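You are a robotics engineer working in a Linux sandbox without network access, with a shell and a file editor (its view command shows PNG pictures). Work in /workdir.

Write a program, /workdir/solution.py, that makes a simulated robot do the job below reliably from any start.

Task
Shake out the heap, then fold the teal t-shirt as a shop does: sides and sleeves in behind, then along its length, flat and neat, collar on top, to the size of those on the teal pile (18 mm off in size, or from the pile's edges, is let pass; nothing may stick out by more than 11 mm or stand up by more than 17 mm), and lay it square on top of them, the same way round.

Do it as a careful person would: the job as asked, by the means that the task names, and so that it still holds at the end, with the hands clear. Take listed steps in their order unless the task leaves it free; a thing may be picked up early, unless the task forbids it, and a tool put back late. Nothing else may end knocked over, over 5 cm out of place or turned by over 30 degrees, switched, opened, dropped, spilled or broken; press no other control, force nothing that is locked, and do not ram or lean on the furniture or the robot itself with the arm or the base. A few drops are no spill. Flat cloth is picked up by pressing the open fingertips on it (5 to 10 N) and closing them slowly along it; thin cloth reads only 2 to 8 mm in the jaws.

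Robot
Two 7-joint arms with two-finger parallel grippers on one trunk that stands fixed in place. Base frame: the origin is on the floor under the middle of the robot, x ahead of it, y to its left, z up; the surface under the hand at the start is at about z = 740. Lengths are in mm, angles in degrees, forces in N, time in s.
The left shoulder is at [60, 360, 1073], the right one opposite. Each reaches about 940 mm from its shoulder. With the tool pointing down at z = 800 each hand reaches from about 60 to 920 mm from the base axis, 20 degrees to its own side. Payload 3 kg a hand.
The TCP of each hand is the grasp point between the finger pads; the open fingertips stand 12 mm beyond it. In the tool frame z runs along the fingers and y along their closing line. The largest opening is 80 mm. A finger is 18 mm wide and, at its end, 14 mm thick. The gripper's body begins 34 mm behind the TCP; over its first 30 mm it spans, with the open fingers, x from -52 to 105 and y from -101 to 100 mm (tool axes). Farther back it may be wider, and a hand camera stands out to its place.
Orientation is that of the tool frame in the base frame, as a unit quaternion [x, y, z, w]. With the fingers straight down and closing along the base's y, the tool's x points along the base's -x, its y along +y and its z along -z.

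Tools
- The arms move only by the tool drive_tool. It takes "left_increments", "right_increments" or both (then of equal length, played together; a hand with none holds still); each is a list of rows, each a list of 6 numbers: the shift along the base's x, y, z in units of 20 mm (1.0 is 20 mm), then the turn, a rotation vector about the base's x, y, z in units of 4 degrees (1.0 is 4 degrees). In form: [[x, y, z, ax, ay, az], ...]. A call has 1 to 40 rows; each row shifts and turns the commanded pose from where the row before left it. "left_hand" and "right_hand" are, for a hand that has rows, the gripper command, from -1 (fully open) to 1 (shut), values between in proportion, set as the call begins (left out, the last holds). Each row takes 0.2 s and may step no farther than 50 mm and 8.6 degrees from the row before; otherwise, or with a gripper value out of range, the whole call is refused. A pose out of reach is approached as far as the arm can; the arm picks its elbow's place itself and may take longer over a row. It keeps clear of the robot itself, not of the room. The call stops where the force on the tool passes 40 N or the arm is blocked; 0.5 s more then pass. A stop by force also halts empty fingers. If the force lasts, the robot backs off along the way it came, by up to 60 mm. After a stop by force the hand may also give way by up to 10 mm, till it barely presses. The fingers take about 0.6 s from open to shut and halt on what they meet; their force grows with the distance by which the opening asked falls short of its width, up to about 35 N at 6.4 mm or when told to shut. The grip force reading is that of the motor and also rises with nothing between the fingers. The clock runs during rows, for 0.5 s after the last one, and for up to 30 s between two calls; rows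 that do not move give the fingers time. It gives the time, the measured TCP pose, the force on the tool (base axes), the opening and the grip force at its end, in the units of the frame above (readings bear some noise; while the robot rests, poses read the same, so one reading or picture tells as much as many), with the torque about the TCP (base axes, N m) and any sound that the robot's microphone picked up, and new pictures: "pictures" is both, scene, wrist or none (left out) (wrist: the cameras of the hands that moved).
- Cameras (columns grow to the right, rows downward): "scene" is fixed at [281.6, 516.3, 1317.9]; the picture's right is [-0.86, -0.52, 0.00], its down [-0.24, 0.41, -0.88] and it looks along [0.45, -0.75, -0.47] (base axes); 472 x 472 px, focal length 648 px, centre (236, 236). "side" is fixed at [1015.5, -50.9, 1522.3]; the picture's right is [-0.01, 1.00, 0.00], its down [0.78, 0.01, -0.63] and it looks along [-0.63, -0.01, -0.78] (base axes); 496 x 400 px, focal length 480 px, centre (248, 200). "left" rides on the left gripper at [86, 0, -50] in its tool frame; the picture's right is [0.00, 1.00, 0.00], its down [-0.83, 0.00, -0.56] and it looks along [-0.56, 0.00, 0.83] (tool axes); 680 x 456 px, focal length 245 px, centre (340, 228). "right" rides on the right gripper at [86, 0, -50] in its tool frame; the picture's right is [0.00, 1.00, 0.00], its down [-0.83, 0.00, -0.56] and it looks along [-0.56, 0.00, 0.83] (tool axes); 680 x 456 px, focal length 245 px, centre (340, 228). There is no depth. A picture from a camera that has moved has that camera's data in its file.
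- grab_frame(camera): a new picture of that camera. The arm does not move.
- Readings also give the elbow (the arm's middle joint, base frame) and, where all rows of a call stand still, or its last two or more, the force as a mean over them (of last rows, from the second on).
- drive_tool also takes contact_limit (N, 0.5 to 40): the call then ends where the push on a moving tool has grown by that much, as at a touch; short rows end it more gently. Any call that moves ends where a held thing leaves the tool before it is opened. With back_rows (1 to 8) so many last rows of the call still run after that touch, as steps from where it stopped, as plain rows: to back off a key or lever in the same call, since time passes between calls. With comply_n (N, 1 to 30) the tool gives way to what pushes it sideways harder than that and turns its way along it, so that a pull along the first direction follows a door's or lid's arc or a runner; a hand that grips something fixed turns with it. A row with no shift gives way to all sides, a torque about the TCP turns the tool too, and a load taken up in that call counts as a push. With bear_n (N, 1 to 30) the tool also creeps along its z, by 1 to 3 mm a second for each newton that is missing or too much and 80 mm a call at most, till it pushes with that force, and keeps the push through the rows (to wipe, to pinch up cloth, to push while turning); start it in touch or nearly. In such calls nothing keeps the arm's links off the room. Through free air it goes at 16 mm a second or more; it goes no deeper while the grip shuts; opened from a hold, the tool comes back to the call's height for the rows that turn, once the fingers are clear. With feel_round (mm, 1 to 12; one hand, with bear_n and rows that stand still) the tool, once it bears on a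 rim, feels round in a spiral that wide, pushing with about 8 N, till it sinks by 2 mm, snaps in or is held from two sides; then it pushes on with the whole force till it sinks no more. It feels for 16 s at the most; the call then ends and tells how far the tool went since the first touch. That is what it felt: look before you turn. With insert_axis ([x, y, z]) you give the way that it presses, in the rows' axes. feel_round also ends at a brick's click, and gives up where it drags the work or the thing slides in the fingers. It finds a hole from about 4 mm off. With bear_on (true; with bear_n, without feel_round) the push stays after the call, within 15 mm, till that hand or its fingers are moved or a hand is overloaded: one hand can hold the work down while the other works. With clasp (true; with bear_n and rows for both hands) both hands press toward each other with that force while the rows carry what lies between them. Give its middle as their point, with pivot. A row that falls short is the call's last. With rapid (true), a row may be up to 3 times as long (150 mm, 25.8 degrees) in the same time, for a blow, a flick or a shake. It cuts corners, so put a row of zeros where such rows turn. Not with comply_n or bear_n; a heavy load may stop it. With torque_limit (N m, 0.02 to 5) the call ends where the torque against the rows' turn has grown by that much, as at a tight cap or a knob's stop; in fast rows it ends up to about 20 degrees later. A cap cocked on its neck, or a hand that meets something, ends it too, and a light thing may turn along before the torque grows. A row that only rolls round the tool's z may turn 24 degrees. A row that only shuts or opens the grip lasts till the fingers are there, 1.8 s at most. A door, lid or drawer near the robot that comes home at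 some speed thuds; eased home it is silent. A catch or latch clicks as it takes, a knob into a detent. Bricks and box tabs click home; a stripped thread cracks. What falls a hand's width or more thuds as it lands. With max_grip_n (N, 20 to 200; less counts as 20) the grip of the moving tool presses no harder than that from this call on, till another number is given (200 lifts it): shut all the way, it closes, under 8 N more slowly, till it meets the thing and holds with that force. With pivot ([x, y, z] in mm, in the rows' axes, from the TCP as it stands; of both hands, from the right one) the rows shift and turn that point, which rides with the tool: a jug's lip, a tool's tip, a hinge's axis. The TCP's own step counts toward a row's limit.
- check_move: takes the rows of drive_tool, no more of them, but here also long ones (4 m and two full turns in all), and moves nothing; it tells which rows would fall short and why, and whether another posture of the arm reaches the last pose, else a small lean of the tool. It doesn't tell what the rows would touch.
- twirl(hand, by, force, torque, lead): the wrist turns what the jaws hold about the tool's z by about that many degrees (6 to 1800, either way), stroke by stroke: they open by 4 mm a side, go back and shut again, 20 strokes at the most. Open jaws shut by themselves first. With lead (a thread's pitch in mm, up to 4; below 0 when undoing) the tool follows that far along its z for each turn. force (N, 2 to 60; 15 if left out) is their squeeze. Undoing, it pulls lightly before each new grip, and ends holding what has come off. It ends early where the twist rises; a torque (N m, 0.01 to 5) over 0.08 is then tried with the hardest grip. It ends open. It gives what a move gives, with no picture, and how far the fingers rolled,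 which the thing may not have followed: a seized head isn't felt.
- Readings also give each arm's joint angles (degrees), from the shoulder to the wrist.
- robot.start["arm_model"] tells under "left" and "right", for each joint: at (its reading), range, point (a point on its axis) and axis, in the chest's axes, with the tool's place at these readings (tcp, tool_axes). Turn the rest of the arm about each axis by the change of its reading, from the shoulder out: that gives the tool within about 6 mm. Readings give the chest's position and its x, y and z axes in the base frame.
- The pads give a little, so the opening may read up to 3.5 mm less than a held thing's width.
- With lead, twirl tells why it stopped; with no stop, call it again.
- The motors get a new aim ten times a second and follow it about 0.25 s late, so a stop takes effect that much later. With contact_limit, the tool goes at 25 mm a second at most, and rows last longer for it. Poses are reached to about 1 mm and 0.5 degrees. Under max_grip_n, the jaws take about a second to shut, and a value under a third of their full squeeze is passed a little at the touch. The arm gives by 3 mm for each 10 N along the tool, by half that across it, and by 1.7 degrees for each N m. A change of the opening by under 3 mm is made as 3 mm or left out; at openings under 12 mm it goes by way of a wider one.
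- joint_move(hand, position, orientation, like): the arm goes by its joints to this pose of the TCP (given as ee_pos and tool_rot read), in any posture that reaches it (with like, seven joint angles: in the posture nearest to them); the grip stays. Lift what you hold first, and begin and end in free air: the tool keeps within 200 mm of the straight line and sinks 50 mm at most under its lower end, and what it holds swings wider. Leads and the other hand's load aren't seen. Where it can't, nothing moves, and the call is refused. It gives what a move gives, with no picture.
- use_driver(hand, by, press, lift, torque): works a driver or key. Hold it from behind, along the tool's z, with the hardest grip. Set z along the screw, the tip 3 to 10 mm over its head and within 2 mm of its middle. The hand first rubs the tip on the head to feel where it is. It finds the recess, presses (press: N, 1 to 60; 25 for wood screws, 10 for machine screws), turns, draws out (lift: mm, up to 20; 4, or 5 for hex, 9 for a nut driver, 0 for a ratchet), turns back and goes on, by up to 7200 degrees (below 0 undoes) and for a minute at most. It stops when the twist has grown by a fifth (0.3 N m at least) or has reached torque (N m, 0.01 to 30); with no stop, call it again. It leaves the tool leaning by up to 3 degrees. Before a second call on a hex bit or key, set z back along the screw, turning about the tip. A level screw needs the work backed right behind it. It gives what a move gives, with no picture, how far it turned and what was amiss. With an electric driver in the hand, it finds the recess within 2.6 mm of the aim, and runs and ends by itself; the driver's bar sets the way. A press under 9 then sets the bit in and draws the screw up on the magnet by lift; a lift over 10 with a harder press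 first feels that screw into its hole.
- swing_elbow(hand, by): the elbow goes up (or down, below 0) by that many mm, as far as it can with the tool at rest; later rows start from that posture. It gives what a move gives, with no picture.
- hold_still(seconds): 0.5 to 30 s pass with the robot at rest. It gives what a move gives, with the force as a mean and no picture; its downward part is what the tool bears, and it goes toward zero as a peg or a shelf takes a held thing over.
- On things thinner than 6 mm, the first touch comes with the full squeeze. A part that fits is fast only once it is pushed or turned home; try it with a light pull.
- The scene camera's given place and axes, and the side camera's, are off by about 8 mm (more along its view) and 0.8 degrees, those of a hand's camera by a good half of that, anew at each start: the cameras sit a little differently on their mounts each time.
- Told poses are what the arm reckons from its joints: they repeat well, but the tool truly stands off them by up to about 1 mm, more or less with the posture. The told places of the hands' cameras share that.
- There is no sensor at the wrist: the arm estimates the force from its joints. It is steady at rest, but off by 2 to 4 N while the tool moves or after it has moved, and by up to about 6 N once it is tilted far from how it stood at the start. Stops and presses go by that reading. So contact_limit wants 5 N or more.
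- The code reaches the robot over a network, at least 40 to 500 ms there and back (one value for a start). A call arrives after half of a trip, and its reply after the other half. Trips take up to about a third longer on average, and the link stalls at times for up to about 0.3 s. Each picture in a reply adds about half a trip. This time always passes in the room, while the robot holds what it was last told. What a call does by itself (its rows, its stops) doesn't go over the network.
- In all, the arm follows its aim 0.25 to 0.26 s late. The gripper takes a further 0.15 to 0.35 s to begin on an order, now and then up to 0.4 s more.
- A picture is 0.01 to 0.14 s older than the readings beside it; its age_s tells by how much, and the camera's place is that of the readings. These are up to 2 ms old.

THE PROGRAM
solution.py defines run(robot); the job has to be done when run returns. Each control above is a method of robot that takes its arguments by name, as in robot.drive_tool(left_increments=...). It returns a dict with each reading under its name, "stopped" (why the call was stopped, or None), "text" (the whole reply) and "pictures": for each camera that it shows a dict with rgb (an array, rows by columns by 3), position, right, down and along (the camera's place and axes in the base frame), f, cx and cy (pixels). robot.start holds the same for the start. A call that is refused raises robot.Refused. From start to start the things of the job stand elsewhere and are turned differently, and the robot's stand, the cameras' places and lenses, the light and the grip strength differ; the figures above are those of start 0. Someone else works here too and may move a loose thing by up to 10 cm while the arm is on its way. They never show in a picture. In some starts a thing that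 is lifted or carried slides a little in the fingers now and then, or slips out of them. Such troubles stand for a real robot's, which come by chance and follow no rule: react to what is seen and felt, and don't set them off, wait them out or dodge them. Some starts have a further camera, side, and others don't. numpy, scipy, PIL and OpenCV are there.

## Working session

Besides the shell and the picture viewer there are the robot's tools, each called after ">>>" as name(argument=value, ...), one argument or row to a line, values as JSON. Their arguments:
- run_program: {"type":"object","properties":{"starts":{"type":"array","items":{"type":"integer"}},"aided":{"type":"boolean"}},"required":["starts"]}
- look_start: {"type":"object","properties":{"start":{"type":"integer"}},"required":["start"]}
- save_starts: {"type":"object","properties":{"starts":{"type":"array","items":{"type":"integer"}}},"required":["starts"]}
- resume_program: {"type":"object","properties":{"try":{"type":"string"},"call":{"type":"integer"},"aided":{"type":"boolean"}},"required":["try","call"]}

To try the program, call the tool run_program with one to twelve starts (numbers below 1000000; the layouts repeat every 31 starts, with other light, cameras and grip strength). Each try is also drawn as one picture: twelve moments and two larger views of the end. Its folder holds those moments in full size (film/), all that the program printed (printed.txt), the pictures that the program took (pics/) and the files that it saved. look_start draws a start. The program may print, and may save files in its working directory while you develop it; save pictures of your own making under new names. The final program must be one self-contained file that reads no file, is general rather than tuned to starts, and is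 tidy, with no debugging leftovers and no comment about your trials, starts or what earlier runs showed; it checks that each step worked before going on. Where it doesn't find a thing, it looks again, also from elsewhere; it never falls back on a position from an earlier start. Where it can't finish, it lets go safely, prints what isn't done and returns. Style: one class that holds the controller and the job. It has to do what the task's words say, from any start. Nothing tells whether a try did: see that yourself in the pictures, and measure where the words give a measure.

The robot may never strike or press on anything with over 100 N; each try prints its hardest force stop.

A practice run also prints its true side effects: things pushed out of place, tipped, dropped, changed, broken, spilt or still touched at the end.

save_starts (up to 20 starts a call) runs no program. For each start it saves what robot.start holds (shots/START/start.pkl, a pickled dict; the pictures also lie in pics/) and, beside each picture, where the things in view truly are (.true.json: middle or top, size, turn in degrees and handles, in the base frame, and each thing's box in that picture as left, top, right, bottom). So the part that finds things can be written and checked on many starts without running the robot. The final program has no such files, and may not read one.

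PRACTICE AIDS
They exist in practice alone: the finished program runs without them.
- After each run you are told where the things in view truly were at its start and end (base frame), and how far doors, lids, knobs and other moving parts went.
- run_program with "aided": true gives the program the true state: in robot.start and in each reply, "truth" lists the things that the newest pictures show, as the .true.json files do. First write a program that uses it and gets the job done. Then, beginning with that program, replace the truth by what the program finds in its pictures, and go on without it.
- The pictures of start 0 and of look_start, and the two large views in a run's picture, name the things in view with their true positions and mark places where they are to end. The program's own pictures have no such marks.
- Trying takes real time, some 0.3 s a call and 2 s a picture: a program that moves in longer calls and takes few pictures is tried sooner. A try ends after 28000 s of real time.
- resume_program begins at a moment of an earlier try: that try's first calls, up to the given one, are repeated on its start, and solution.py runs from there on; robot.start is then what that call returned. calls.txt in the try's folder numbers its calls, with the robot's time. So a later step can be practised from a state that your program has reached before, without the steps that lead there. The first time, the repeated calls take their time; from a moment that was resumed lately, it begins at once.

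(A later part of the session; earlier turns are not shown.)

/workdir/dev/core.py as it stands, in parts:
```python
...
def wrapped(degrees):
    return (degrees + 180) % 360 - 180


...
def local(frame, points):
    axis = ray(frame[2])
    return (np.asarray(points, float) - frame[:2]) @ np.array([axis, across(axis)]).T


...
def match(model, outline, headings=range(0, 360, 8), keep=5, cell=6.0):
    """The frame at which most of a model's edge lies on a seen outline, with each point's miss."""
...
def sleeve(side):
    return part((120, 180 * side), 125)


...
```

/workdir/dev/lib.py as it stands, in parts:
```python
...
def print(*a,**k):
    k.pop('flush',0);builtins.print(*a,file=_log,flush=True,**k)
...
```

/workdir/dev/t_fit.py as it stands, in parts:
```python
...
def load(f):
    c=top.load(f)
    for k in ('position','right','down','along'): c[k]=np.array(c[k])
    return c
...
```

View /tmp/m.png

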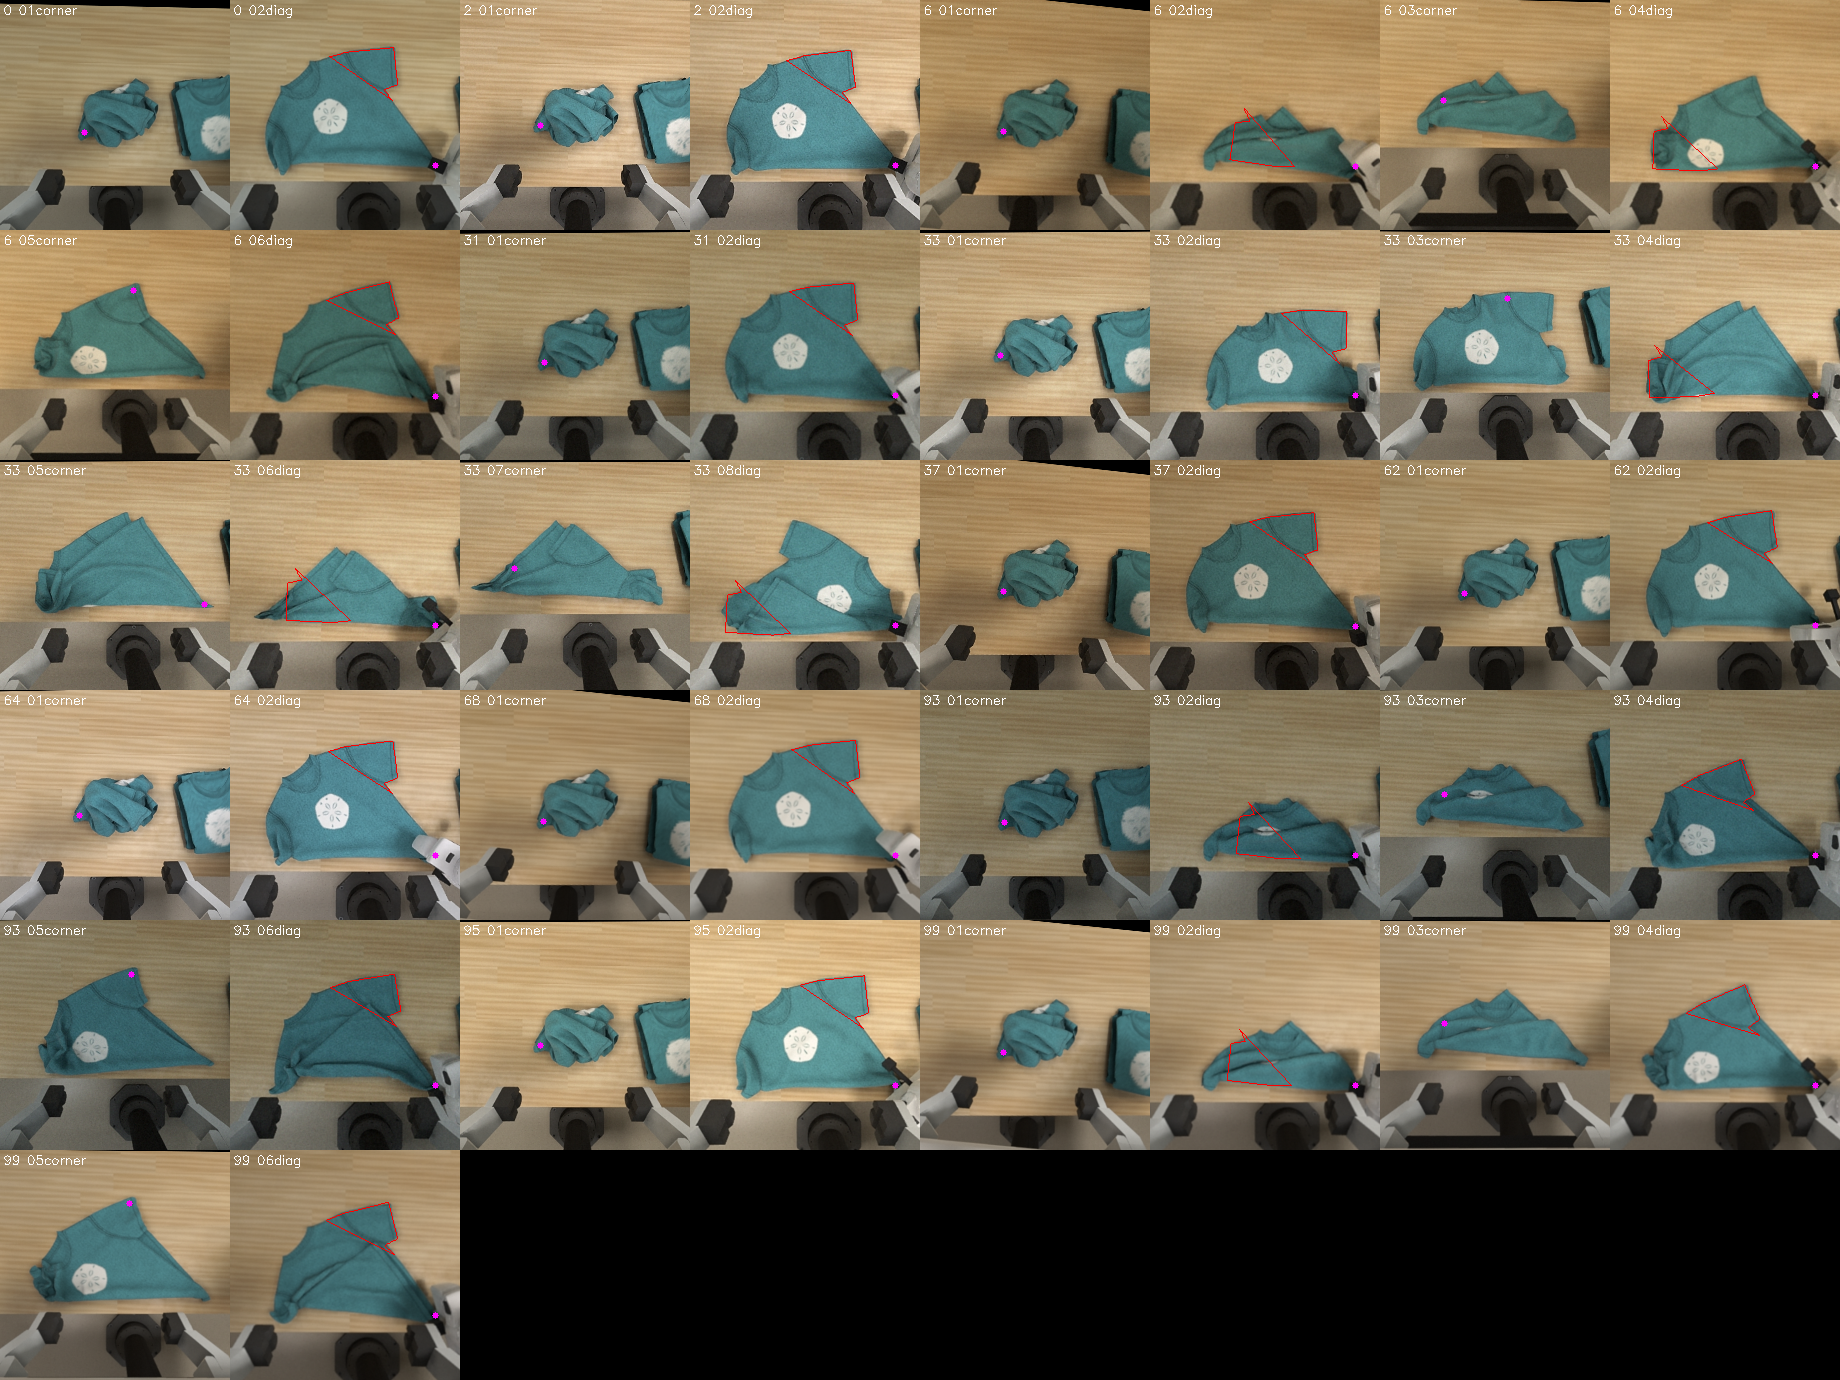

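View /tmp/t.png

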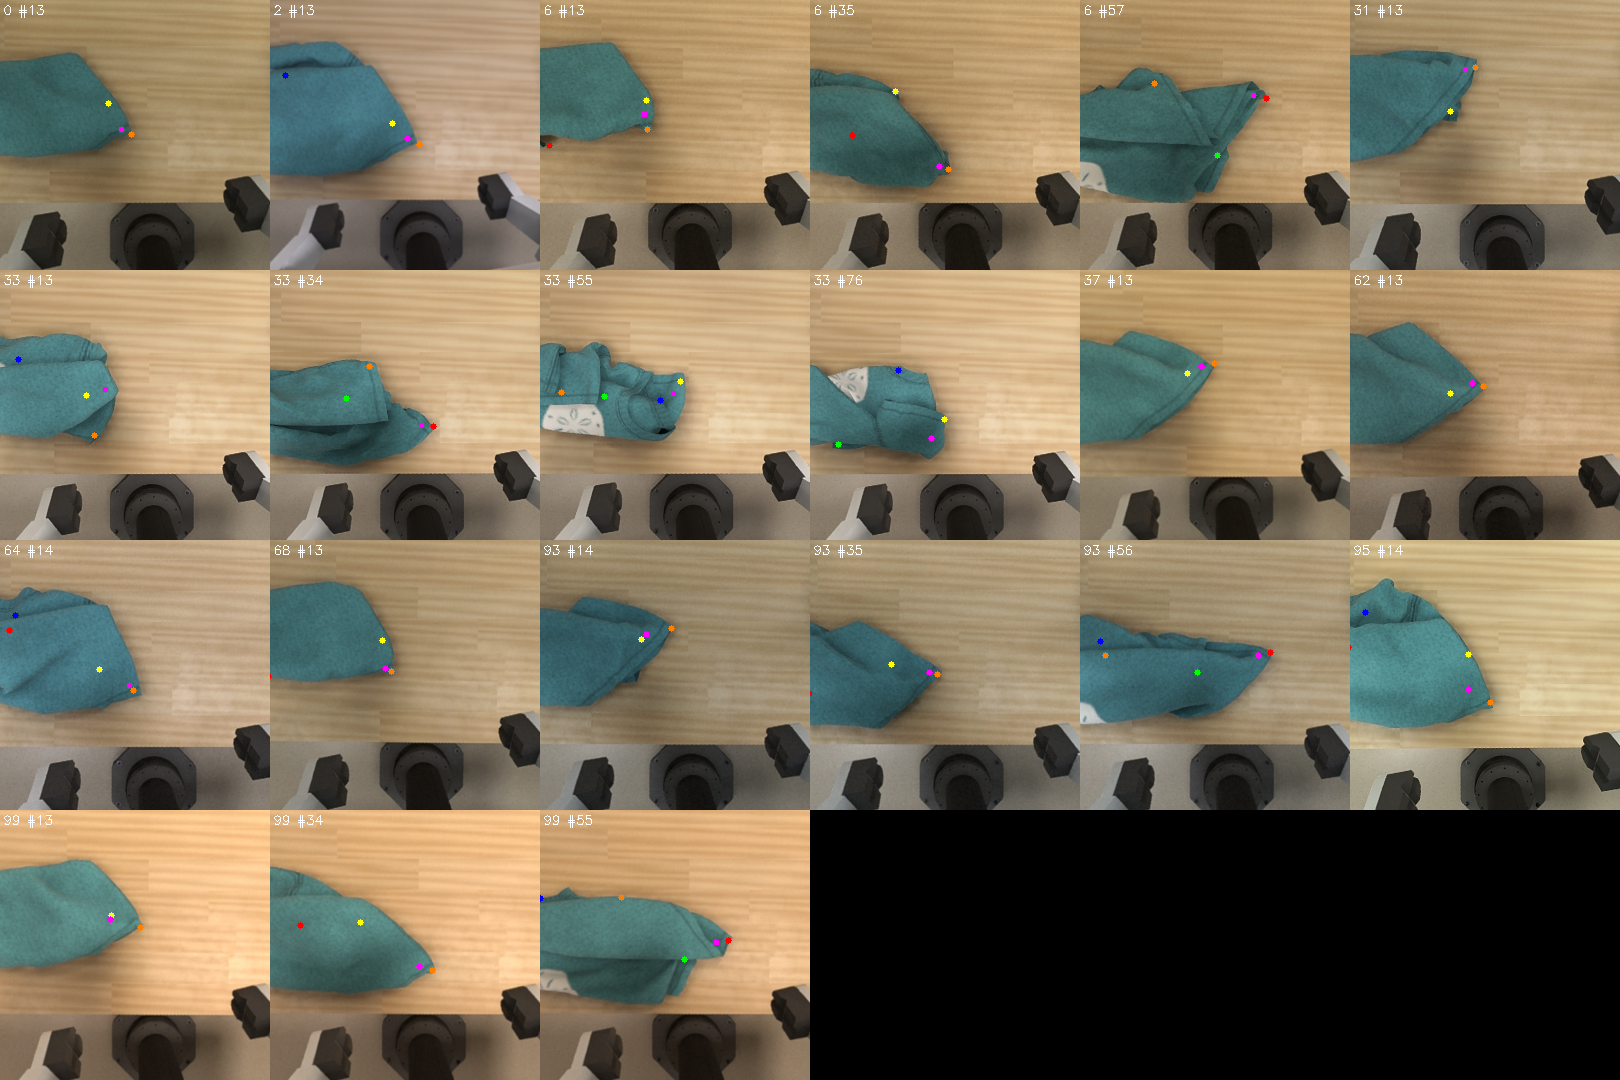

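```bash
cd /workdir && cat dev/core.py
```

```text
import itertools

import cv2
import numpy as np
from scipy.optimize import least_squares
from scipy.spatial import cKDTree
from scipy.spatial.transform import Rotation

HANDS = ("left", "right")
DOWN = Rotation.from_quat([0, 1, 0, 0])
UP = np.array([0, 0, 1, 0, 0, 0])
CREASE = 99
TOUCH_DOWN = 122
HALF = np.array([(13, 0), (9, 28), (0, 51), (13, 64), (47, 147), (119, 266), (214, 210), (202, 169),
                 (478, 170)], float)


def unit(v):
    return np.asarray(v, float) / max(np.linalg.norm(v), 1e-9)


def heading(v):
    return np.degrees(np.arctan2(v[1], v[0]))


def wrapped(degrees):
    return (degrees + 180) % 360 - 180


def ray(degrees):
    return np.array([np.cos(np.radians(degrees)), np.sin(np.radians(degrees))])


def across(v):
    return np.array([-v[1], v[0]])


def rotation(pose):
    lean = Rotation.from_rotvec([pose[5], -pose[4], 0], degrees=True)
    return lean * Rotation.from_euler("z", pose[3], degrees=True) * DOWN


def leaned(point, z, yaw, lean):
    """The leaned pose whose fingers stay in the upright plane that they have at that yaw."""
    tilt = Rotation.from_rotvec([lean[1], -lean[0], 0], degrees=True)
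    ridge = tilt.inv().apply(np.cross(np.r_[across(ray(yaw)), 0], tilt.apply([0, 0, 1])))
    return np.r_[point, z, yaw + wrapped(heading(ridge) - yaw), lean]


def require(condition, trouble):
    if not condition:
        raise RuntimeError(trouble)


def place(frame, points):
    """Points of a plane figure, put at frame = (x, y, heading)."""
    axis = ray(frame[2])
    return np.asarray(points, float) @ np.array([axis, across(axis)]) + frame[:2]


def local(frame, points):
    axis = ray(frame[2])
    return (np.asarray(points, float) - frame[:2]) @ np.array([axis, across(axis)]).T


def encloses(outline, point):
    return cv2.pointPolygonTest(outline.astype("f4"), tuple(float(c) for c in point), False) > 0


def trace(polygon, step=4.0):
    """Evenly spaced points round a polygon, with their outward normals."""
    ring = np.vstack([polygon, polygon[:1]])
    run = np.r_[0, np.cumsum(np.linalg.norm(np.diff(ring, axis=0), axis=1))]
    at = np.linspace(0, run[-1], max(int(run[-1] / step), 8), endpoint=False)
    points = np.c_[np.interp(at, run, ring[:, 0]), np.interp(at, run, ring[:, 1])]
    along = np.roll(points, -1, 0) - np.roll(points, 1, 0)
    along /= np.linalg.norm(along, axis=1, keepdims=True) + 1e-9
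    turn = np.sign(cv2.contourArea(points.astype("f4"), oriented=True))
    return points, turn * np.c_[along[:, 1], -along[:, 0]]


def project(cam, points):
    d = np.asarray(points, float) - cam["position"]
    depth = np.maximum(d @ cam["along"], 1e-3)
    return np.stack([cam["cx"] + cam["f"] * (d @ cam["right"]) / depth,
                     cam["cy"] + cam["f"] * (d @ cam["down"]) / depth], -1) - 0.5


class TopView:
    """A picture redrawn as seen from straight above on a level plane."""

    def __init__(self, cam, z, centre, half=520, step=1.5):
        self.cam, self.z, self.step = cam, z, step
        self.origin = np.asarray(centre, float) - half
        n = int(2 * half / step)
        x, y = np.meshgrid(self.origin[0] + step * np.arange(n), self.origin[1] + step * np.arange(n))
        uv = np.clip(project(cam, np.stack([x, y, np.full_like(x, z)], -1)), -9, 9999).astype("f4")
        self.rgb = cv2.remap(cam["rgb"].astype("f4"), uv[..., 0], uv[..., 1], cv2.INTER_LINEAR)
        self.seen = (uv.min(-1) > 1) & (uv < np.array(cam["rgb"].shape[1::-1]) - 2).all(-1)
        r, g, b = cv2.split(cv2.GaussianBlur(self.rgb, (0, 0), 1.0))
        cold = (g + b) / 2
        self.teal = ((cold - r > 0.08 * (cold + r) + 2) & (g > 1.1 * r) & self.seen).astype("u1")
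        self.teal = cv2.morphologyEx(self.teal, cv2.MORPH_OPEN, np.ones((3, 3), "u1"))

    def pixels(self, points):
        return np.round((np.asarray(points) - self.origin) / self.step).astype("i4")

    def fill(self, polygon):
        return cv2.fillPoly(np.zeros_like(self.teal), [self.pixels(polygon)], 1)

    def outlines(self, mask, least=4000):
        found = cv2.findContours(mask, cv2.RETR_EXTERNAL, cv2.CHAIN_APPROX_NONE)[0]
        found = sorted((c for c in found if cv2.contourArea(c) * self.step ** 2 > least), key=cv2.contourArea)
        return [c[:, 0] * self.step + self.origin for c in found[::-1]]

    def prints(self, least=300):
        """(area, middle) of the light patches that teal cloth surrounds, the largest first."""
        found, tree = cv2.findContours(self.teal, cv2.RETR_CCOMP, cv2.CHAIN_APPROX_NONE)
        patches = []
        for c, link in zip(found, tree[0] if found else []):
            m = cv2.moments(c)
            if link[3] >= 0 and m["m00"] * self.step ** 2 > least:
                inside = cv2.fillPoly(np.zeros_like(self.teal), [c], 1) > 0
                blue = np.median(self.rgb[inside][:, 2])
                red = np.median(self.rgb[inside][:, 0])
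                if blue > 0.74 * red and red > 1.3 * np.median(self.rgb[self.teal > 0][:, 0]):
                    patches.append((m["m00"] * self.step ** 2,
                                    np.array([m["m10"], m["m01"]]) / m["m00"] * self.step + self.origin))
        return sorted(patches, key=lambda p: -p[0])


def settle(model, outline, frame, reaches=(25, 15, 10, 7, 7), weights=None):
    """Slides a model outline onto a seen one; gives the frame and each model point's miss."""
    points, normals = model
    seen, seen_normals = trace(outline, 3.0)
    seen_normals = sum(np.roll(seen_normals, k, 0) for k in (-1, 0, 1)) / 3
    tree = cKDTree(np.c_[seen, 14 * seen_normals])
    frame = np.array(frame, float)
    for reach in list(reaches) + [None]:
        p, n = place(frame, points), place(np.r_[0, 0, frame[2]], normals)
        miss, nearest = tree.query(np.c_[p, 14 * n])
        if reach is None:
            return frame, miss
        w = 1 / (1 + (miss / reach) ** 4) * (1 if weights is None else weights)
        arm = p - frame[:2]
        jacobian = np.c_[n, np.radians(arm[:, 0] * n[:, 1] - arm[:, 1] * n[:, 0])]
        gap = ((seen[nearest] - p) * n).sum(1)
        frame += np.linalg.solve(jacobian.T @ (jacobian * w[:, None]) + 0.05 * np.eye(3), jacobian.T @ (w * gap))


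def match(model, outline, headings=range(0, 360, 8), keep=5, cell=6.0):
    """The frame at which most of a model's edge lies on a seen outline, with each point's miss."""
    middle = model[0].mean(0)
    size = 192
    seen, seen_normals = trace(outline)
    origin = seen.mean(0) - cell * size / 2

    def field(points, normals):
        grid = np.zeros((size, size), complex)
        at = np.round(points / cell).astype(int) % size
        np.add.at(grid, (at[:, 0], at[:, 1]), normals[:, 0] + 1j * normals[:, 1])
        return np.fft.fft2(grid)

    k = np.fft.fftfreq(size)
    target = field(seen - origin, seen_normals) * np.exp(-2 * (np.pi * 1.5) ** 2 * (k[:, None] ** 2 + k ** 2))
    trials = []
    for angle in headings:
        turn = np.r_[0, 0, angle]
        score = np.fft.ifft2(target * field(place(turn, model[0] - middle), place(turn, model[1])).conj()).real
        best = np.unravel_index(score.argmax(), score.shape)
        trials.append((score.max(), np.r_[origin + cell * np.array(best) - place(turn, middle), angle]))
    fits = [settle(model, outline, f) for _, f in sorted(trials, key=lambda t: -t[0])[:keep]]
    return max(fits, key=lambda fit: np.sum(1 / (1 + (fit[1] / 10) ** 4)))


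def pattern(near=None, far=None):
    """The shirt's outline, with a side folded in at that distance from the middle."""
    halves = [HALF if c is None else np.vstack([HALF[:4], (np.interp(c, HALF[3:5, 1], HALF[3:5, 0]), c), (HALF[-1, 0], c)])
              for c in (far, near)]
    return np.vstack([halves[0], halves[1][:0:-1] * [1, -1]])


def part(centre, radius):
    """The stretch of the open shirt's edge round a point."""
    points, normals = trace(pattern())
    near = np.linalg.norm(points - centre, axis=1) < radius
    return points[near], normals[near]


def sleeve(side):
    return part((120, 180 * side), 125)


def corrected(cam, mount):
    """A hand camera's data with its mount's offset (mm) and twist (degrees), in its own axes, put right."""
    axes = np.array([cam["right"], cam["down"], cam["along"]])
    right, down, along = Rotation.from_rotvec(mount[3:6], degrees=True).as_matrix().T @ axes
    return dict(cam, position=cam["position"] + mount[:3] @ axes, right=right, down=down, along=along)


def sight_lines(cam, pixels):
    p = np.asarray(pixels, float) + 0.5
    rays = (cam["along"] + np.outer((p[:, 0] - cam["cx"]) / cam["f"], cam["right"])
            + np.outer((p[:, 1] - cam["cy"]) / cam["f"], cam["down"]))
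    return rays / np.linalg.norm(rays, axis=1, keepdims=True)


def calibrate(shots, z, centre):
    """The mounts of the hand cameras at which the sight lines to the same features meet."""
    sift = cv2.SIFT_create(900, contrastThreshold=0.008, enable_precise_upscale=True)
    marks = []
    for _, cam in shots:
        view = TopView(cam, z + 20, centre, 450, 1.6)
        grey = np.clip(view.rgb.mean(2), 0, 255).astype("u1")
        keys, codes = sift.detectAndCompute(grey, cv2.erode(view.seen.astype("u1"), np.ones((15, 15), "u1")))
        at = np.array([k.pt for k in keys]).reshape(-1, 2) * view.step + view.origin
        marks.append((at, project(cam, np.c_[at, np.full(len(at), view.z)]), codes))
    pairs = []
    for i in range(len(shots)):
        for j in range(i):
            if min(len(marks[i][0]), len(marks[j][0])) < 2:
                continue
            good = np.array([(m.queryIdx, m.trainIdx) for m, n in cv2.BFMatcher().knnMatch(marks[i][2], marks[j][2], 2)
                             if m.distance < 0.8 * n.distance], int).reshape(-1, 2)
            good = good[np.linalg.norm(marks[i][0][good[:, 0]] - marks[j][0][good[:, 1]], axis=1) < 45]
            if len(good):
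                pairs.append((i, j, marks[i][1][good[:, 0]], marks[j][1][good[:, 1]]))

    def misses(x):
        cams = [corrected(cam, x.reshape(2, -1)[HANDS.index(hand)]) for hand, cam in shots]
        gaps = [x / np.tile([5, 5, 5, 0.5, 0.5, 0.5], 2)]
        for i, j, a, b in pairs:
            normal = np.cross(sight_lines(cams[i], a), sight_lines(cams[j], b))
            gaps.append(normal @ (cams[i]["position"] - cams[j]["position"]) / (np.linalg.norm(normal, axis=1) + 0.03))
        return np.concatenate(gaps)

    x = np.zeros(12)
    for scale in (5.0, 1.0):
        x = least_squares(misses, x, loss="cauchy", f_scale=scale, max_nfev=15).x
    return dict(zip(HANDS, x.reshape(2, -1)))


def box(length, width):
    return np.array([(1, 1), (-1, 1), (-1, -1), (1, -1)]) * [length / 2, width / 2]


def square_up(outline, frame, size):
    """Sets each side of a rectangle on the outline; gives its frame, its size and the share of it that was seen."""
    points, normals = trace(outline, 2.0)
    frame, size = np.array(frame, float), np.array(size, float)
    for reach in (30, 18, 10, 8):
        p, n = local(frame, points), local(np.r_[0, 0, frame[2]], normals)
        sides, turns, share = np.array([size / 2, -size / 2]).T, [], []
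        for axis in (0, 1):
            for k, sign in enumerate((1, -1)):
                near = ((abs(p[:, axis] - sides[axis, k]) < reach) & (sign * n[:, axis] > 0.6)
                        & (abs(p[:, 1 - axis]) < 0.45 * size[1 - axis]))
                share.append(min(near.sum() * 2.0 / (0.9 * size[1 - axis]), 1))
                if near.sum() > 15:
                    slope, sides[axis, k] = np.polyfit(p[near, 1 - axis], p[near, axis], 1)
                    turns.append((slope if axis else -slope, p[near, 1 - axis].var() * near.sum()))
        turn = np.average([t for t, _ in turns], weights=[w for _, w in turns]) if turns else 0.0
        frame = np.r_[place(frame, sides.mean(1)), frame[2] + np.degrees(turn)]
        size = sides[:, 0] - sides[:, 1]
    return frame, size, float(np.mean(share))


def find_pile(view, size=(225, 200)):
    """The folded shirt that shows its print, as (frame with its axis toward the collar, size); else None."""
    best = None
    for _, middle in view.prints(4000):
        for outline in view.outlines(view.teal):
            if not encloses(outline, middle):
                continue
            model = trace(box(*size))
            fits = [settle(model, outline, np.r_[middle + 0.175 * size[0] * ray(a), a]) for a in range(0, 360, 15)]
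            frame = max(fits, key=lambda fit: np.sum(1 / (1 + (fit[1] / 10) ** 4)))[0]
            found = min((square_up(outline, frame + [0, 0, a], size) for a in (0, 90, 180, 270)),
                        key=lambda f: np.linalg.norm(local(f[0], middle) + [0.175 * size[0], 0]) - 30 * f[2])
            if best is None or found[2] > best[2]:
                best = found
    if best and best[2] > 0.8:
        return np.r_[best[0][:2], wrapped(best[0][2])], best[1]
    return None


def find_table(views, point):
    """The table's edge between the robot and a point on the table, as a frame whose axis points inward."""
    votes = seen = 0
    for view in views:
        r, _, b = cv2.split(cv2.blur(view.rgb, (3, 3)) + 1)
        warmth = np.log(r / b) + 0.15 * np.log(r)
        cloth = cv2.dilate(view.teal, np.ones((7, 7), "u1")) > 0
        round_point = cv2.circle(np.zeros_like(view.teal), tuple(view.pixels(point)), int(190 / view.step), 1, -1) > 0
        wood = np.percentile(warmth[round_point & view.seen & ~cloth], 65)
        votes = votes + (((warmth > wood - 0.2) | cloth) & view.seen)
        seen = seen + view.seen
    top = cv2.morphologyEx((votes > 0.5 * seen).astype("u1"), cv2.MORPH_OPEN, np.ones((9, 9), "u1"))
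    points, _ = trace(views[0].outlines(top)[0])
    best = None
    for angle in np.arange(-80, 80, 0.5):
        depth = points @ ray(angle)
        facing = (depth < np.asarray(point) @ ray(angle)) & (np.linalg.norm(points - point, axis=1) < 600)
        counts, bins = np.histogram(depth[facing], np.arange(-200, 1000, 3.0))
        counts = np.convolve(counts, [1, 2, 1], "same")
        if best is None or counts.max() > best[0]:
            best = (counts.max(), np.r_[(bins[counts.argmax()] + 1.5) * ray(angle), angle])
    return best[1]


def tips(outline, reach=45):
    """(angle, point, outward direction) of an outline's corners, the sharpest first."""
    points, _ = trace(outline, 3.0)
    k = int(reach / 3)
    found = []
    for i in set(cv2.convexHull(points.astype("f4"), returnPoints=False)[:, 0]):
        a, b = unit(points[i - k] - points[i]), unit(points[(i + k) % len(points)] - points[i])
        found.append((np.degrees(np.arccos(np.clip(a @ b, -1, 1))), points[i], -unit(a + b)))
    kept = []
    for tip in sorted(found, key=lambda t: t[0]):
        if all(np.linalg.norm(tip[1] - t[1]) > 40 for t in kept):
            kept.append(tip)
    return kept
```

```bash
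cd /workdir && cat dev/arm.py; cat dev/log.py; cat dev/exp.py; cat dev/exp_034.py
```

```text
class ShirtFolder:
    def __init__(self, robot):
        self.robot = robot
        self.read = robot.start
        chest = np.array(robot.start["chest position"])
        self.shoulder = {h: chest + robot.start["arm_model"][h]["point"][0] for h in HANDS}
        self.aim = {h: self.measured(h, 0.0) for h in HANDS}
        self.mount = {h: np.zeros(6) for h in HANDS}
        self.table_z = 740.0
        self.pile_z = self.table_z + 41
        self.pile = self.edge = self.middle = self.last_corner = None
        self.missed = np.zeros(2)
        self.laid = False
        self.drawn = 0.0

    # ---- the arms ----

    def measured(self, hand, near_yaw):
        turn = Rotation.from_quat(self.read[hand + "_tool_rot"])
        z = turn.apply([0, 0, 1])
        pose = np.r_[self.read[hand + "_ee_pos"], 0, unit(z[:2]) * np.degrees(np.arccos(np.clip(-z[2], -1, 1)))]
        yaw = (rotation(pose).inv() * turn).as_rotvec(degrees=True)[2]
        pose[3] = near_yaw + wrapped(-yaw - near_yaw)
        return pose

    def stretch(self, hand, pose):
        """How far the wrist is from the shoulder."""
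        lean = np.radians(np.linalg.norm(pose[4:]))
        z = np.r_[np.sin(lean) * unit(pose[4:]), -np.cos(lean)]
        to = pose[:3] - 207 * z - self.shoulder[hand]
        return np.hypot(to @ z, np.linalg.norm(to - (to @ z) * z) - 88)

    def outward(self, hand, point):
        return unit(np.asarray(point[:2]) - self.shoulder[hand][:2])

    def eased(self, hand, pose):
        """The pose, leaned (and at last drawn in) until the arm reaches it."""
        pose = np.array(pose, float)
        pose[2] = max(pose[2], self.table_z + 10)
        out = self.outward(hand, pose)
        side = 1 if hand == "right" else -1
        pose[3] = heading(out) + side * np.clip(side * (pose[3] - heading(out)), -108, 198)
        while self.stretch(hand, pose) < 235 and pose[4:] @ out > -30:
            pose[4:] -= 0.5 * out
        while self.stretch(hand, pose) > 713:
            if pose[4:] @ out < 60:
                pose[4:] += 0.25 * out
            else:
                pose[:2] -= 2 * out
        return pose

    @staticmethod
    def increments(track):
        track = np.array(track)
        turns = Rotation.concatenate([rotation(p) for p in track])
        return np.c_[np.diff(track[:, :3], axis=0) / 20, (turns[1:] * turns[:-1].inv()).as_rotvec(degrees=True) / 4]

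    def drive(self, rows, grip=None, **options):
        arguments = {h + "_increments": r for h, r in rows.items()}
        arguments.update({h + "_hand": float(np.clip(1 - w / 40, -1, 1)) for h, w in (grip or {}).items()})
        self.read = self.robot.drive_tool(**arguments, **options)
        return self.read

    def tracks(self, paths, speed, rapid):
        """Cuts the hands' paths into equally many rows, each within a row's limits."""
        legs = len(next(iter(paths.values())))
        speeds = np.broadcast_to(speed, legs)
        track = {h: [self.aim[h]] for h in paths}
        for leg in range(legs):
            ends = {h: (track[h][-1], self.eased(h, p[leg])) for h, p in paths.items()}
            count = max(1, *(int(np.ceil(np.linalg.norm((b - a)[:3]) / speeds[leg] - 1e-6)) for a, b in ends.values()))
            while True:
                part = {h: [a] + [self.eased(h, a + (b - a) * (i + 1) / count) for i in range(count)]
                        for h, (a, b) in ends.items()}
                for h in part:
                    gap = self.eased(h, part[h][0]) - part[h][0]
                    part[h][1:] = [p - gap * (1 - (i + 1) / count) for i, p in enumerate(part[h][1:])]
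                steps = np.vstack([self.increments(p) for p in part.values()])
                excess = max(np.linalg.norm(steps[:, 3:], axis=1).max() * 4 / 8.4,
                             np.linalg.norm(steps[:, :3], axis=1).max() * 20 / 49.8) / (3 if rapid else 1)
                if excess <= 1:
                    break
                count = max(count + 1, int(count * min(excess, 2)))
            for h in paths:
                track[h] += part[h][1:]
        return track

    def glide(self, paths, speed=48.0, grip=None, rest=0, rapid=False, pictures="none"):
        """Moves one hand or both, in step, through poses; tells whether they got to the last."""
        track = self.tracks({h: np.atleast_2d(np.array(p, float)) for h, p in paths.items()}, speed, rapid)
        track = {h: t + t[-1:] * rest for h, t in track.items()}
        total = len(next(iter(track.values()))) - 1
        for first in range(0, total, 40):
            last = min(first + 40, total)
            reply = self.drive({h: self.increments(t[first:last + 1]).tolist() for h, t in track.items()}, grip,
                               rapid=rapid, pictures=pictures if last == total else "none")
            cut = bool(reply["stopped"]) or "out of reach" in reply["text"]
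            for h in track:
                now = self.measured(h, track[h][last][3] if not cut else self.nearest(track[h][first:last + 1], h)[3])
                self.aim[h] = now if cut or np.linalg.norm((now - track[h][last])[:3]) > 25 else track[h][last]
            if cut:
                break
        return all(np.linalg.norm(self.aim[h] - t[-1]) < 12 for h, t in track.items())

    def nearest(self, poses, hand):
        return min(poses, key=lambda p: np.linalg.norm(p[:3] - self.read[hand + "_ee_pos"]))

    def swing(self, hand, pose):
        """Takes an empty hand to a pose by its joints, with the elbow outward."""
        side = 1 if hand == "right" else -1
        self.read = self.robot.joint_move(hand=hand, position=pose[:3].tolist(),
                                          orientation=rotation(pose).as_quat().tolist(),
                                          like=[-40, 5, 40, 130, 0, 50, float(-side * pose[3])])
        self.aim[hand] = self.measured(hand, pose[3])

    def travel(self, poses, grip=None, pictures="none"):
        """Takes empty hands through free air, by their joints if the straight way is barred."""
        if not self.glide(poses, 100, grip, rest=1, rapid=True, pictures=pictures):
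            for h in sorted(poses, key=lambda h: -abs(poses[h][1])):
                self.swing(h, self.eased(h, poses[h]))
            require(self.glide(poses, 100, grip, rest=1, rapid=True, pictures=pictures), "a hand found no way")

    def reaches(self, paths):
        """Whether the arms can go through these poses, as far as the robot itself is in the way."""
        rows = {h + "_increments": self.increments([self.aim[h], *(self.eased(h, p) for p in path)]).tolist()
                for h, path in paths.items()}
        return "fall short" not in self.robot.check_move(**rows)["text"]

    def moved(self, hand, dz):
        return self.aim[hand] + dz * UP


import os, time, builtins, pickle
_log = open('log.txt', 'a')
def log(*a): builtins.print(*a, file=_log, flush=True)
def ints(v): return [int(round(a)) for a in np.ravel(v)]
START = int(os.getcwd().split('start')[-1].split('_')[0])
class Spy:
    def __init__(s, robot):
        s.r = robot; s.start = robot.start; s.Refused = robot.Refused; s.n = 0; s.t = robot.start['time_s']; s.truth = robot.start.get('truth'); s.pics = []
    def __getattr__(s, name):
        def f(**kw):
            t = time.time(); L = getattr(s.r, name)(**kw); s.n += 1
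            hs = [h for h in HANDS if h + '_increments' in kw and name == 'drive_tool']
            import inspect
            tag = '/'.join([f.function for f in inspect.stack(0)[1:9] if f.function not in ('drive', 'glide', 'run', '<module>', 'carry', 'travel', 'w', '_run_code', 'follow')][:2])
            if hs:
                log(f"#{s.n} {tag} r{len(kw[hs[0]+'_increments'])} t={L['time_s']} ({L['time_s']-s.t:.1f}/{time.time()-t:.0f})", *[f"{h[0]}:{ints(L[h+'_ee_pos'])} F{ints(L[h+'_contact_force'])} w{L[h+'_width']}" for h in hs])
            else: log(f"#{s.n} {tag} {name}", L['text'][:160] if name == 'check_move' else '')
            s.t = L.get('time_s', s.t)
            for l in L['text'].split('\n'):
                if not any(l.startswith(a) for a in ('time_s', 'left_', 'right_', 'chest', 'left joints', 'right joints', 'stops so far')) and hs: log('     !', l[:260])
            if L.get('truth'):
                s.truth = L['truth']
                for t in s.truth:
                    if t['name'] == 'teal t-shirt' and kw.get('pictures', 'none') != 'none' and 'survey' not in tag: log('      C', *[ints(p) for p in t['corners']], [int(np.linalg.norm(np.subtract(t['corners'][i][:2], t['corners'][i+1][:2]))) for i in (0, 1)]); log('      T', *[ints(p) for p in t['own_corners']], 'n', ints(t['neck']), t['lies_open'], t['top_z'], {k: v for k, v in t.items() if k not in ('name', 'corners', 'own_corners', 'neck', 'lies_open', 'top_z', 'centre', 'box')} or '')
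            return L
        return f
    def shirt(s): return [t for t in s.truth if t['name'] == 'teal t-shirt'][0]
def snap(a, name, polys=(), pts=()):
    v = a.view
    pickle.dump((v.cam, v.z, v.origin + 520, list(polys), list(pts)), open(f'snap_{name}.pkl', 'wb'))
RUN = int(os.path.basename(os.getcwd()).split('_')[0]) if os.path.basename(os.getcwd())[0].isdigit() else int(os.environ.get('RUN', 0))
def save(a, name):
    pickle.dump({k: v for k, v in a.__dict__.items() if k not in ('robot', 'view', 'read')}, open(f'state_{name}.pkl', 'wb')); log('STATE', name, a.robot.n)
def restore(robot, path, yaws=None):
    a = Dev.__new__(Dev); a.__dict__.update(pickle.load(open('/workdir/runs/' + path, 'rb')))
    a.robot = Spy(robot); a.read = robot.start
    a.aim = {h: a.measured(h, yaws[h] if yaws else a.aim[h][3]) for h in HANDS}
    return a
def tell(a, note='', cam='left'):
    r = a.robot.r.grab_frame(camera=cam); a.robot.n += 1
    for t in r.get('truth', []):
        if t['name'] == 'teal t-shirt':
            c = np.array(t['corners']); o = np.array(t['own_corners'])
            d = unit(a.aim['left'][:2] - a.aim['right'][:2]); mid = (a.aim['left'][:2] + a.aim['right'][:2]) / 2
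            log('   @', note, 'across', ints(np.sort((c[:, :2] - mid) @ d)), 'hem', ints((o[:2, :2] - mid) @ d), 'cuffs', ints((o[2:, :2] - mid) @ d), ints(o[:, 2]), 'w', a.read['left_width'], a.read['right_width'])
def widths(a, frame):
    p = local(frame, a.outline); lo = p[:, 0].min(); out = []
    for u in range(15, 235, 25):
        v = p[abs(p[:, 0] - lo - u) < 3, 1]
        out.append(f'{v.min():.0f}/{v.max():.0f}' if len(v) else '-')
    log('   widths', *out, 'length', int(p[:, 0].max() - lo), 'max', int(np.ptp(p[:, 1])))
def scan(a, name, centre, z=0, hand='left', height=260):
    cams = []
    for d in ((-50, 0), (0, 55), (50, 0), (0, -55)):
        a.glide({hand: a.overhead(hand, np.asarray(centre[:2]) + d, height + z)}, rapid=True, speed=100, rest=2, pictures="wrist")
        cams.append(a.camera(hand))
    pickle.dump((cams, np.asarray(centre[:2]), 740 + z), open(f'scan_{name}.pkl', 'wb'))

_print = print
def print(*a): log('PRINT', *a); _print(*a)
class Dev(ShirtFolder):
    k = 0; SCAN = False
    def shot(a, name, polys=(), pts=()):
        a.k += 1; snap(a, f'{a.k:02d}{name}', polys, pts)
    def plan(a):
        super().plan(); log('pile', a.pile, a.pile_size, 'edge', ints(a.edge), 'work', ints(a.work), 'strip', ints(a.strip))
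    def see_pile(a, *x):
        r = super().see_pile(*x)
        log('PILE', r, r and (a.pile.round(1), ints(a.pile_size)), 'drawn', int(a.drawn), [(ints(x['centre'][:2]), x['yaw']) for x in a.robot.truth or [] if x['name'].startswith('folded')])
        return r
    def pinch(a, poses, opening, *x):
        import inspect
        if inspect.stack(0)[1].function == 'take_corner' and poses['left'] is not None: a.shot('corner', [], [poses['left'][:2]])
        super().pinch(poses, opening, *x)
        if inspect.stack(0)[1].function == 'take_middle': log('   joints', *[(ints(a.read[h + '_joint angles']), ints(a.read[h + '_elbow'])) for h in HANDS], getattr(a, 'room', 0), getattr(a, 'aside', 0))
    def see_shirt(a, model, *x, **k):
        import inspect
        q = super().see_shirt(model, *x, **k); name = {'shake_out': 'diag', 'spread': 'flat', 'fold_near_side': 'one', 'take_middle': 'two'}.get(inspect.stack(0)[1].function, 'x')
        log('fit', name, round(q, 2), ints(a.frame), a.face_up); a.shot(name, [place(a.frame, model[0])], [a.aim['right'][:2]]); save(a, f'{a.k:02d}{name}')
        return q
    def pat(a):
        save(a, 'laid')
        if a.SCAN: scan(a, 'laid', a.pile, 41, 'right')
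        super().pat()
        if a.SCAN: scan(a, 'pat', a.pile, 41, 'right')
    def check_stack(a):
        try: super().check_stack()
        finally:
            if a.outline is not None:
                widths(a, a.pile); p = local(a.pile, a.outline); log('STACK', ints(p.min(0)), ints(p.max(0)), 'print', [ints(local(a.pile, m)) for _, m in a.view.prints(4000)])
            t = a.robot.truth
            if t:
                sh = [x for x in t if x['name'] == 'teal t-shirt']; pl = [x for x in t if x['name'].startswith('folded')]
                if sh: log('   TRUE corners', *[ints(local(a.pile, c[:2])) for c in sh[0]['corners']], 'hem', *[ints(local(a.pile, c[:2])) for c in sh[0]['own_corners'][:2]], 'neck', ints(local(a.pile, sh[0]['neck'][:2])), 'top', sh[0]['top_z'] - 781, 'pile', [(ints(x['centre'][:2]), x['yaw']) for x in pl])
            a.shot('stack', [place(a.pile, box(244, 215))]); save(a, f'{a.k:02d}stack')
class Done(Exception): pass
class Shake(Dev):
    def spread(a, side): raise Done
    def lay_diagonal(a):
        try: super().lay_diagonal()
        finally:
            if a.TAIL[0] > 40: a.TAIL = (18, 90, 40)
def run(robot):
    a = Shake(Spy(robot)); a.TRIES = 4
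    a.TAIL = [(18, 90, 40), (18, 90, 40), (14, 0, 44), (45, 90, 80)][START // 31 % 4]
    log('TAIL', a.TAIL)
    try: a.run()
    except Done: log('DONE')
def run(robot):
    a = Dev(Spy(robot)); a.SCAN = True; a.TRIES = 4
    a.PITCH = {0: 0, 1: 20, 2: 10}[START % 3]
    log('PITCH', a.PITCH)
    a.run()
```

```bash
cd /workdir && cat dev/snaps.py; cat dev/lib.py | head -50; cat > /tmp/diag.py <<'EOF'
import sys, glob, pickle, numpy as np
exec(open('/workdir/dev/core.py').read())
for f in sorted(glob.glob('/workdir/runs/03[47]_start*/state_*diag.pkl')):
    s = pickle.load(open(f, 'rb'))
    o = s['outline']; e = s['edge']; r = s['aim']['right'][:2]
    out = [f.split('runs/')[1]]
    fr, miss = match(sleeve(1), o)
    out.append(f"free {np.mean(miss<10):.2f} h{wrapped(fr[2]-e[2]):.0f} R{local(fr, r).round().astype(int)}")
    fr, miss = match(sleeve(1), o, np.arange(-170, -100, 6) + e[2])
    out.append(f"| lim {np.mean(miss<10):.2f} h{wrapped(fr[2]-e[2]):.0f} R{local(fr, r).round().astype(int)} d{np.linalg.norm(local(fr, r)-(60,128)):.0f} up{s['face_up']}")
    print(*out)
EOF
python3 /tmp/diag.py
```

```text
import sys,pickle,os; sys.path.insert(0,'/workdir/dev')
from t_fit import *
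run,names,cols,size=sys.argv[1],sys.argv[2].split(','),int(sys.argv[3]),int(sys.argv[4])
half=float(sys.argv[5]) if len(sys.argv)>5 else 320
only=sys.argv[6].split(',') if len(sys.argv)>6 else None
ims=[]
for d in sorted(glob.glob(f'/workdir/runs/{run}_*'),key=lambda d:int(d.split('start')[-1].split('_')[0])):
    st=d.split('start')[-1]
    if only and st not in only: continue
    for n in (names if names!=['all'] else [f.split('snap_')[-1][:-4] for f in sorted(glob.glob(d+'/snap_*.pkl'))]):
        fs=sorted(glob.glob(f'{d}/snap_{n}.pkl'))
        if not fs: ims.append(np.zeros((size,size,3),'u1'));continue
        cam,z,c,polys,pts=pickle.load(open(fs[-1],'rb'))
        v=TopView(cam,z,c,half,2*half/size)
        ims.append(show(v,[(p,col) for p,col in zip(polys,[(255,0,0),(255,255,0),(255,0,255),(0,0,255)]*3)],[(p,(255,0,255)) for p in pts],f'{st} {fs[-1].split("snap_")[-1][:-4]}',size))
sheet(ims,cols)
import numpy as np, time, os, cv2
from scipy.spatial.transform import Rotation as R
import builtins
_log=open('log.txt','a')
def print(*a,**k):
    k.pop('flush',0);builtins.print(*a,file=_log,flush=True,**k)
DOWN=R.from_quat([0,1,0,0])
SH={'left':np.array([60,360.]),'right':np.array([60,-360.])}
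def ori(yaw=0,pitch=0,roll=0):
    return R.from_euler('z',yaw,degrees=True)*R.from_euler('y',pitch,degrees=True)*R.from_euler('x',roll,degrees=True)*DOWN
def lean(h,p,deg,yaw=0):
    d=np.array(p[:2])-SH[h];d=d/np.linalg.norm(d)
    return R.from_rotvec(np.radians(deg)*np.array([d[1],-d[0],0]))*ori(yaw)
def teal(rgb):
    r,g,b=[rgb[...,k].astype('f4') for k in range(3)]
    return ((g+b)/2>r*1.22+4)&(g>r*1.15)
def proj(c,P):
    d=np.asarray(P,float)-c['position'];z=d@c['along']
    return np.stack([c['cx']+c['f']*(d@c['right'])/z,c['cy']+c['f']*(d@c['down'])/z],-1),z
class C:
    def __init__(s,robot):
        s.r=robot; s.last=robot.start; s.n=0
        if 'truth' in s.last: s.truth=s.last['truth']
    def pose(s,h): return np.array(s.last[h+'_ee_pos'],float),R.from_quat(s.last[h+'_tool_rot'])
    def shirt(s): return [t for t in s.truth if t['name']=='teal t-shirt'][0]
    def call(s,tag='',**kw):
        t=time.time();t0=s.last['time_s']
        s.last=L=s.r.drive_tool(**kw); s.n+=1
        hs=[h for h in ('left','right') if h+'_increments' in kw]
        print(f"#{s.n} {tag} rows {len(kw[hs[0]+'_increments'])} t={L['time_s']} dt={L['time_s']-t0:.1f} real {time.time()-t:.1f}",*[f"{h[0]}:{L[h+'_ee_pos']} F{L[h+'_contact_force']} w{L[h+'_width']}" for h in hs],L['stopped'] or '',flush=True)
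        for l in L['text'].split('\n'):
            if not any(l.startswith(a) for a in ('time_s','left_','right_','chest','left joints','right joints')): print('     !',l)
        if L.get('truth'):
            s.truth=L['truth']
            for t in s.truth:
                if t['name']=='teal t-shirt': print('      T',*[[int(a) for a in p] for p in t['own_corners']],'n',[int(a) for a in t['neck']],t['lies_open'],t['top_z'],{k:v for k,v in t.items() if k not in('name','corners','own_corners','neck','lies_open','top_z','centre','box')} or '')
        return L
    def path(s,tag='',step=48,turn=7.5,grip={},extra=0,opts={},**tg):
        """each hand: list of (p,q) waypoints, same count"""
        cur={h:s.pose(h) for h in tg}; rows={h:[] for h in tg}
        K=len(next(iter(tg.values())))
        for k in range(K):
            st=step[k] if isinstance(step,(list,tuple)) else step
            d={};N=1
            for h in tg:
                p,q=tg[h][k];p0,q0=cur[h]
                p=p0 if p is None else np.array(p,float);q=q0 if q is None else q
                q=relax(h,p,q)
                d[h]=(p-p0,(q*q0.inv()).as_rotvec())
                N=max(N,int(np.ceil(np.linalg.norm(d[h][0])/st)),int(np.ceil(np.degrees(np.linalg.norm(d[h][1]))/turn)))
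034_start0/state_02diag.pkl free 0.62 h27 R[-75 -90] | lim 0.58 h-125 R[419 236] d375 upFalse
034_start0/state_04diag.pkl free 0.78 h-75 R[ 416 -100] | lim 0.57 h-132 R[307  79] d252 upTrue
034_start0/state_06diag.pkl free 0.89 h-104 R[474 -21] | lim 0.89 h-104 R[474 -21] d440 upTrue
034_start10/state_02diag.pkl free 1.00 h-142 R[482 163] | lim 1.00 h-142 R[482 163] d424 upTrue
034_start11/state_02diag.pkl free 1.00 h-145 R[468 160] | lim 1.00 h-145 R[468 160] d409 upTrue
034_start13/state_02diag.pkl free 1.00 h-142 R[420 154] | lim 1.00 h-142 R[420 154] d361 upTrue
034_start14/state_02diag.pkl free 1.00 h-145 R[461 173] | lim 1.00 h-145 R[461 173] d404 upTrue
034_start18/state_02diag.pkl free 1.00 h-142 R[481 159] | lim 1.00 h-142 R[481 159] d422 upTrue
034_start19/state_02diag.pkl free 1.00 h-142 R[472 168] | lim 1.00 h-142 R[472 168] d413 upTrue
034_start2/state_02diag.pkl free 1.00 h-147 R[437 163] | lim 1.00 h-147 R[437 163] d379 upTrue
034_start35/state_02diag.pkl free 1.00 h-143 R[470 166] | lim 1.00 h-143 R[470 166] d411 upTrue
034_start35/state_08diag.pkl free 0.71 h31 R[25 68] | lim 0.63 h-113 R[293 127] d233 upFalse
034_start35/state_10diag.pkl free 0.78 h35 R[-171 -135] | lim 0.63 h-120 R[456 164] d398 upFalse
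034_start5/state_02diag.pkl free 1.00 h-143 R[471 168] | lim 1.00 h-143 R[471 168] d413 upTrue
034_start6/state_02diag.pkl free 0.62 h27 R[-73 -89] | lim 0.62 h-175 R[212 315] d241 upTrue
034_start6/state_04diag.pkl free 0.70 h14 R[ -11 -153] | lim 0.54 h-168 R[198 292] d214 upFalse
034_start6/state_07diag.pkl free 0.73 h-87 R[444  24] | lim 0.73 h-87 R[444  24] d398 upFalse
034_start9/state_02diag.pkl free 1.00 h-144 R[464 171] | lim 1.00 h-144 R[464 171] d406 upTrue
037_start0/state_02diag.pkl free 1.00 h-143 R[472 158] | lim 1.00 h-143 R[472 158] d413 upTrue
037_start2/state_02diag.pkl free 1.00 h-142 R[469 161] | lim 1.00 h-142 R[469 161] d410 upTrue
037_start31/state_02diag.pkl free 1.00 h-144 R[460 169] | lim 1.00 h-144 R[460 169] d402 upTrue
037_start33/state_02diag.pkl free 1.00 h-150 R[347 164] | lim 1.00 h-150 R[347 164] d290 upTrue
037_start33/state_04diag.pkl free 0.75 h33 R[-142 -150] | lim 0.61 h-123 R[443 122] d383 upFalse
037_start33/state_06diag.pkl free 0.62 h28 R[-105 -116] | lim 0.60 h-107 R[466 135] d406 upFalse
037_start33/state_08diag.pkl free 0.66 h28 R[ -97 -189] | lim 0.49 h-178 R[344 375] d377 upTrue
037_start37/state_02diag.pkl free 1.00 h-143 R[461 163] | lim 1.00 h-143 R[461 163] d402 upTrue
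037_start6/state_02diag.pkl free 0.61 h23 R[-40 -69] | lim 0.45 h-133 R[373 269] d343 upTrue
037_start6/state_04diag.pkl free 0.82 h29 R[-104 -160] | lim 0.77 h-128 R[426 174] d369 upTrue
037_start6/state_06diag.pkl free 1.00 h-134 R[453 121] | lim 1.00 h-134 R[453 121] d393 upFalse
037_start62/state_02diag.pkl free 1.00 h-141 R[464 153] | lim 1.00 h-141 R[464 153] d404 upTrue
037_start64/state_02diag.pkl free 1.00 h-142 R[463 160] | lim 1.00 h-142 R[463 160] d405 upTrue
037_start68/state_02diag.pkl free 1.00 h-143 R[461 155] | lim 1.00 h-143 R[461 155] d402 upTrue
037_start93/state_02diag.pkl free 0.56 h25 R[-32 -54] | lim 0.51 h-116 R[443 258] d405 upTrue
037_start93/state_04diag.pkl free 0.85 h-128 R[467 176] | lim 0.85 h-128 R[467 176] d410 upTrue
037_start93/state_06diag.pkl free 1.00 h-139 R[448 145] | lim 1.00 h-139 R[448 145] d389 upFalse
037_start95/state_02diag.pkl free 1.00 h-143 R[433 145] | lim 1.00 h-143 R[433 145] d374 upTrue
037_start99/state_02diag.pkl free 0.61 h24 R[-52 -74] | lim 0.55 h-119 R[441 254] d401 upFalse
037_start99/state_04diag.pkl free 0.78 h-125 R[462 146] | lim 0.78 h-125 R[462 145] d403 upTrue
037_start99/state_06diag.pkl free 1.00 h-135 R[454 129] | lim 1.00 h-135 R[454 129] d394 upFalse
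```

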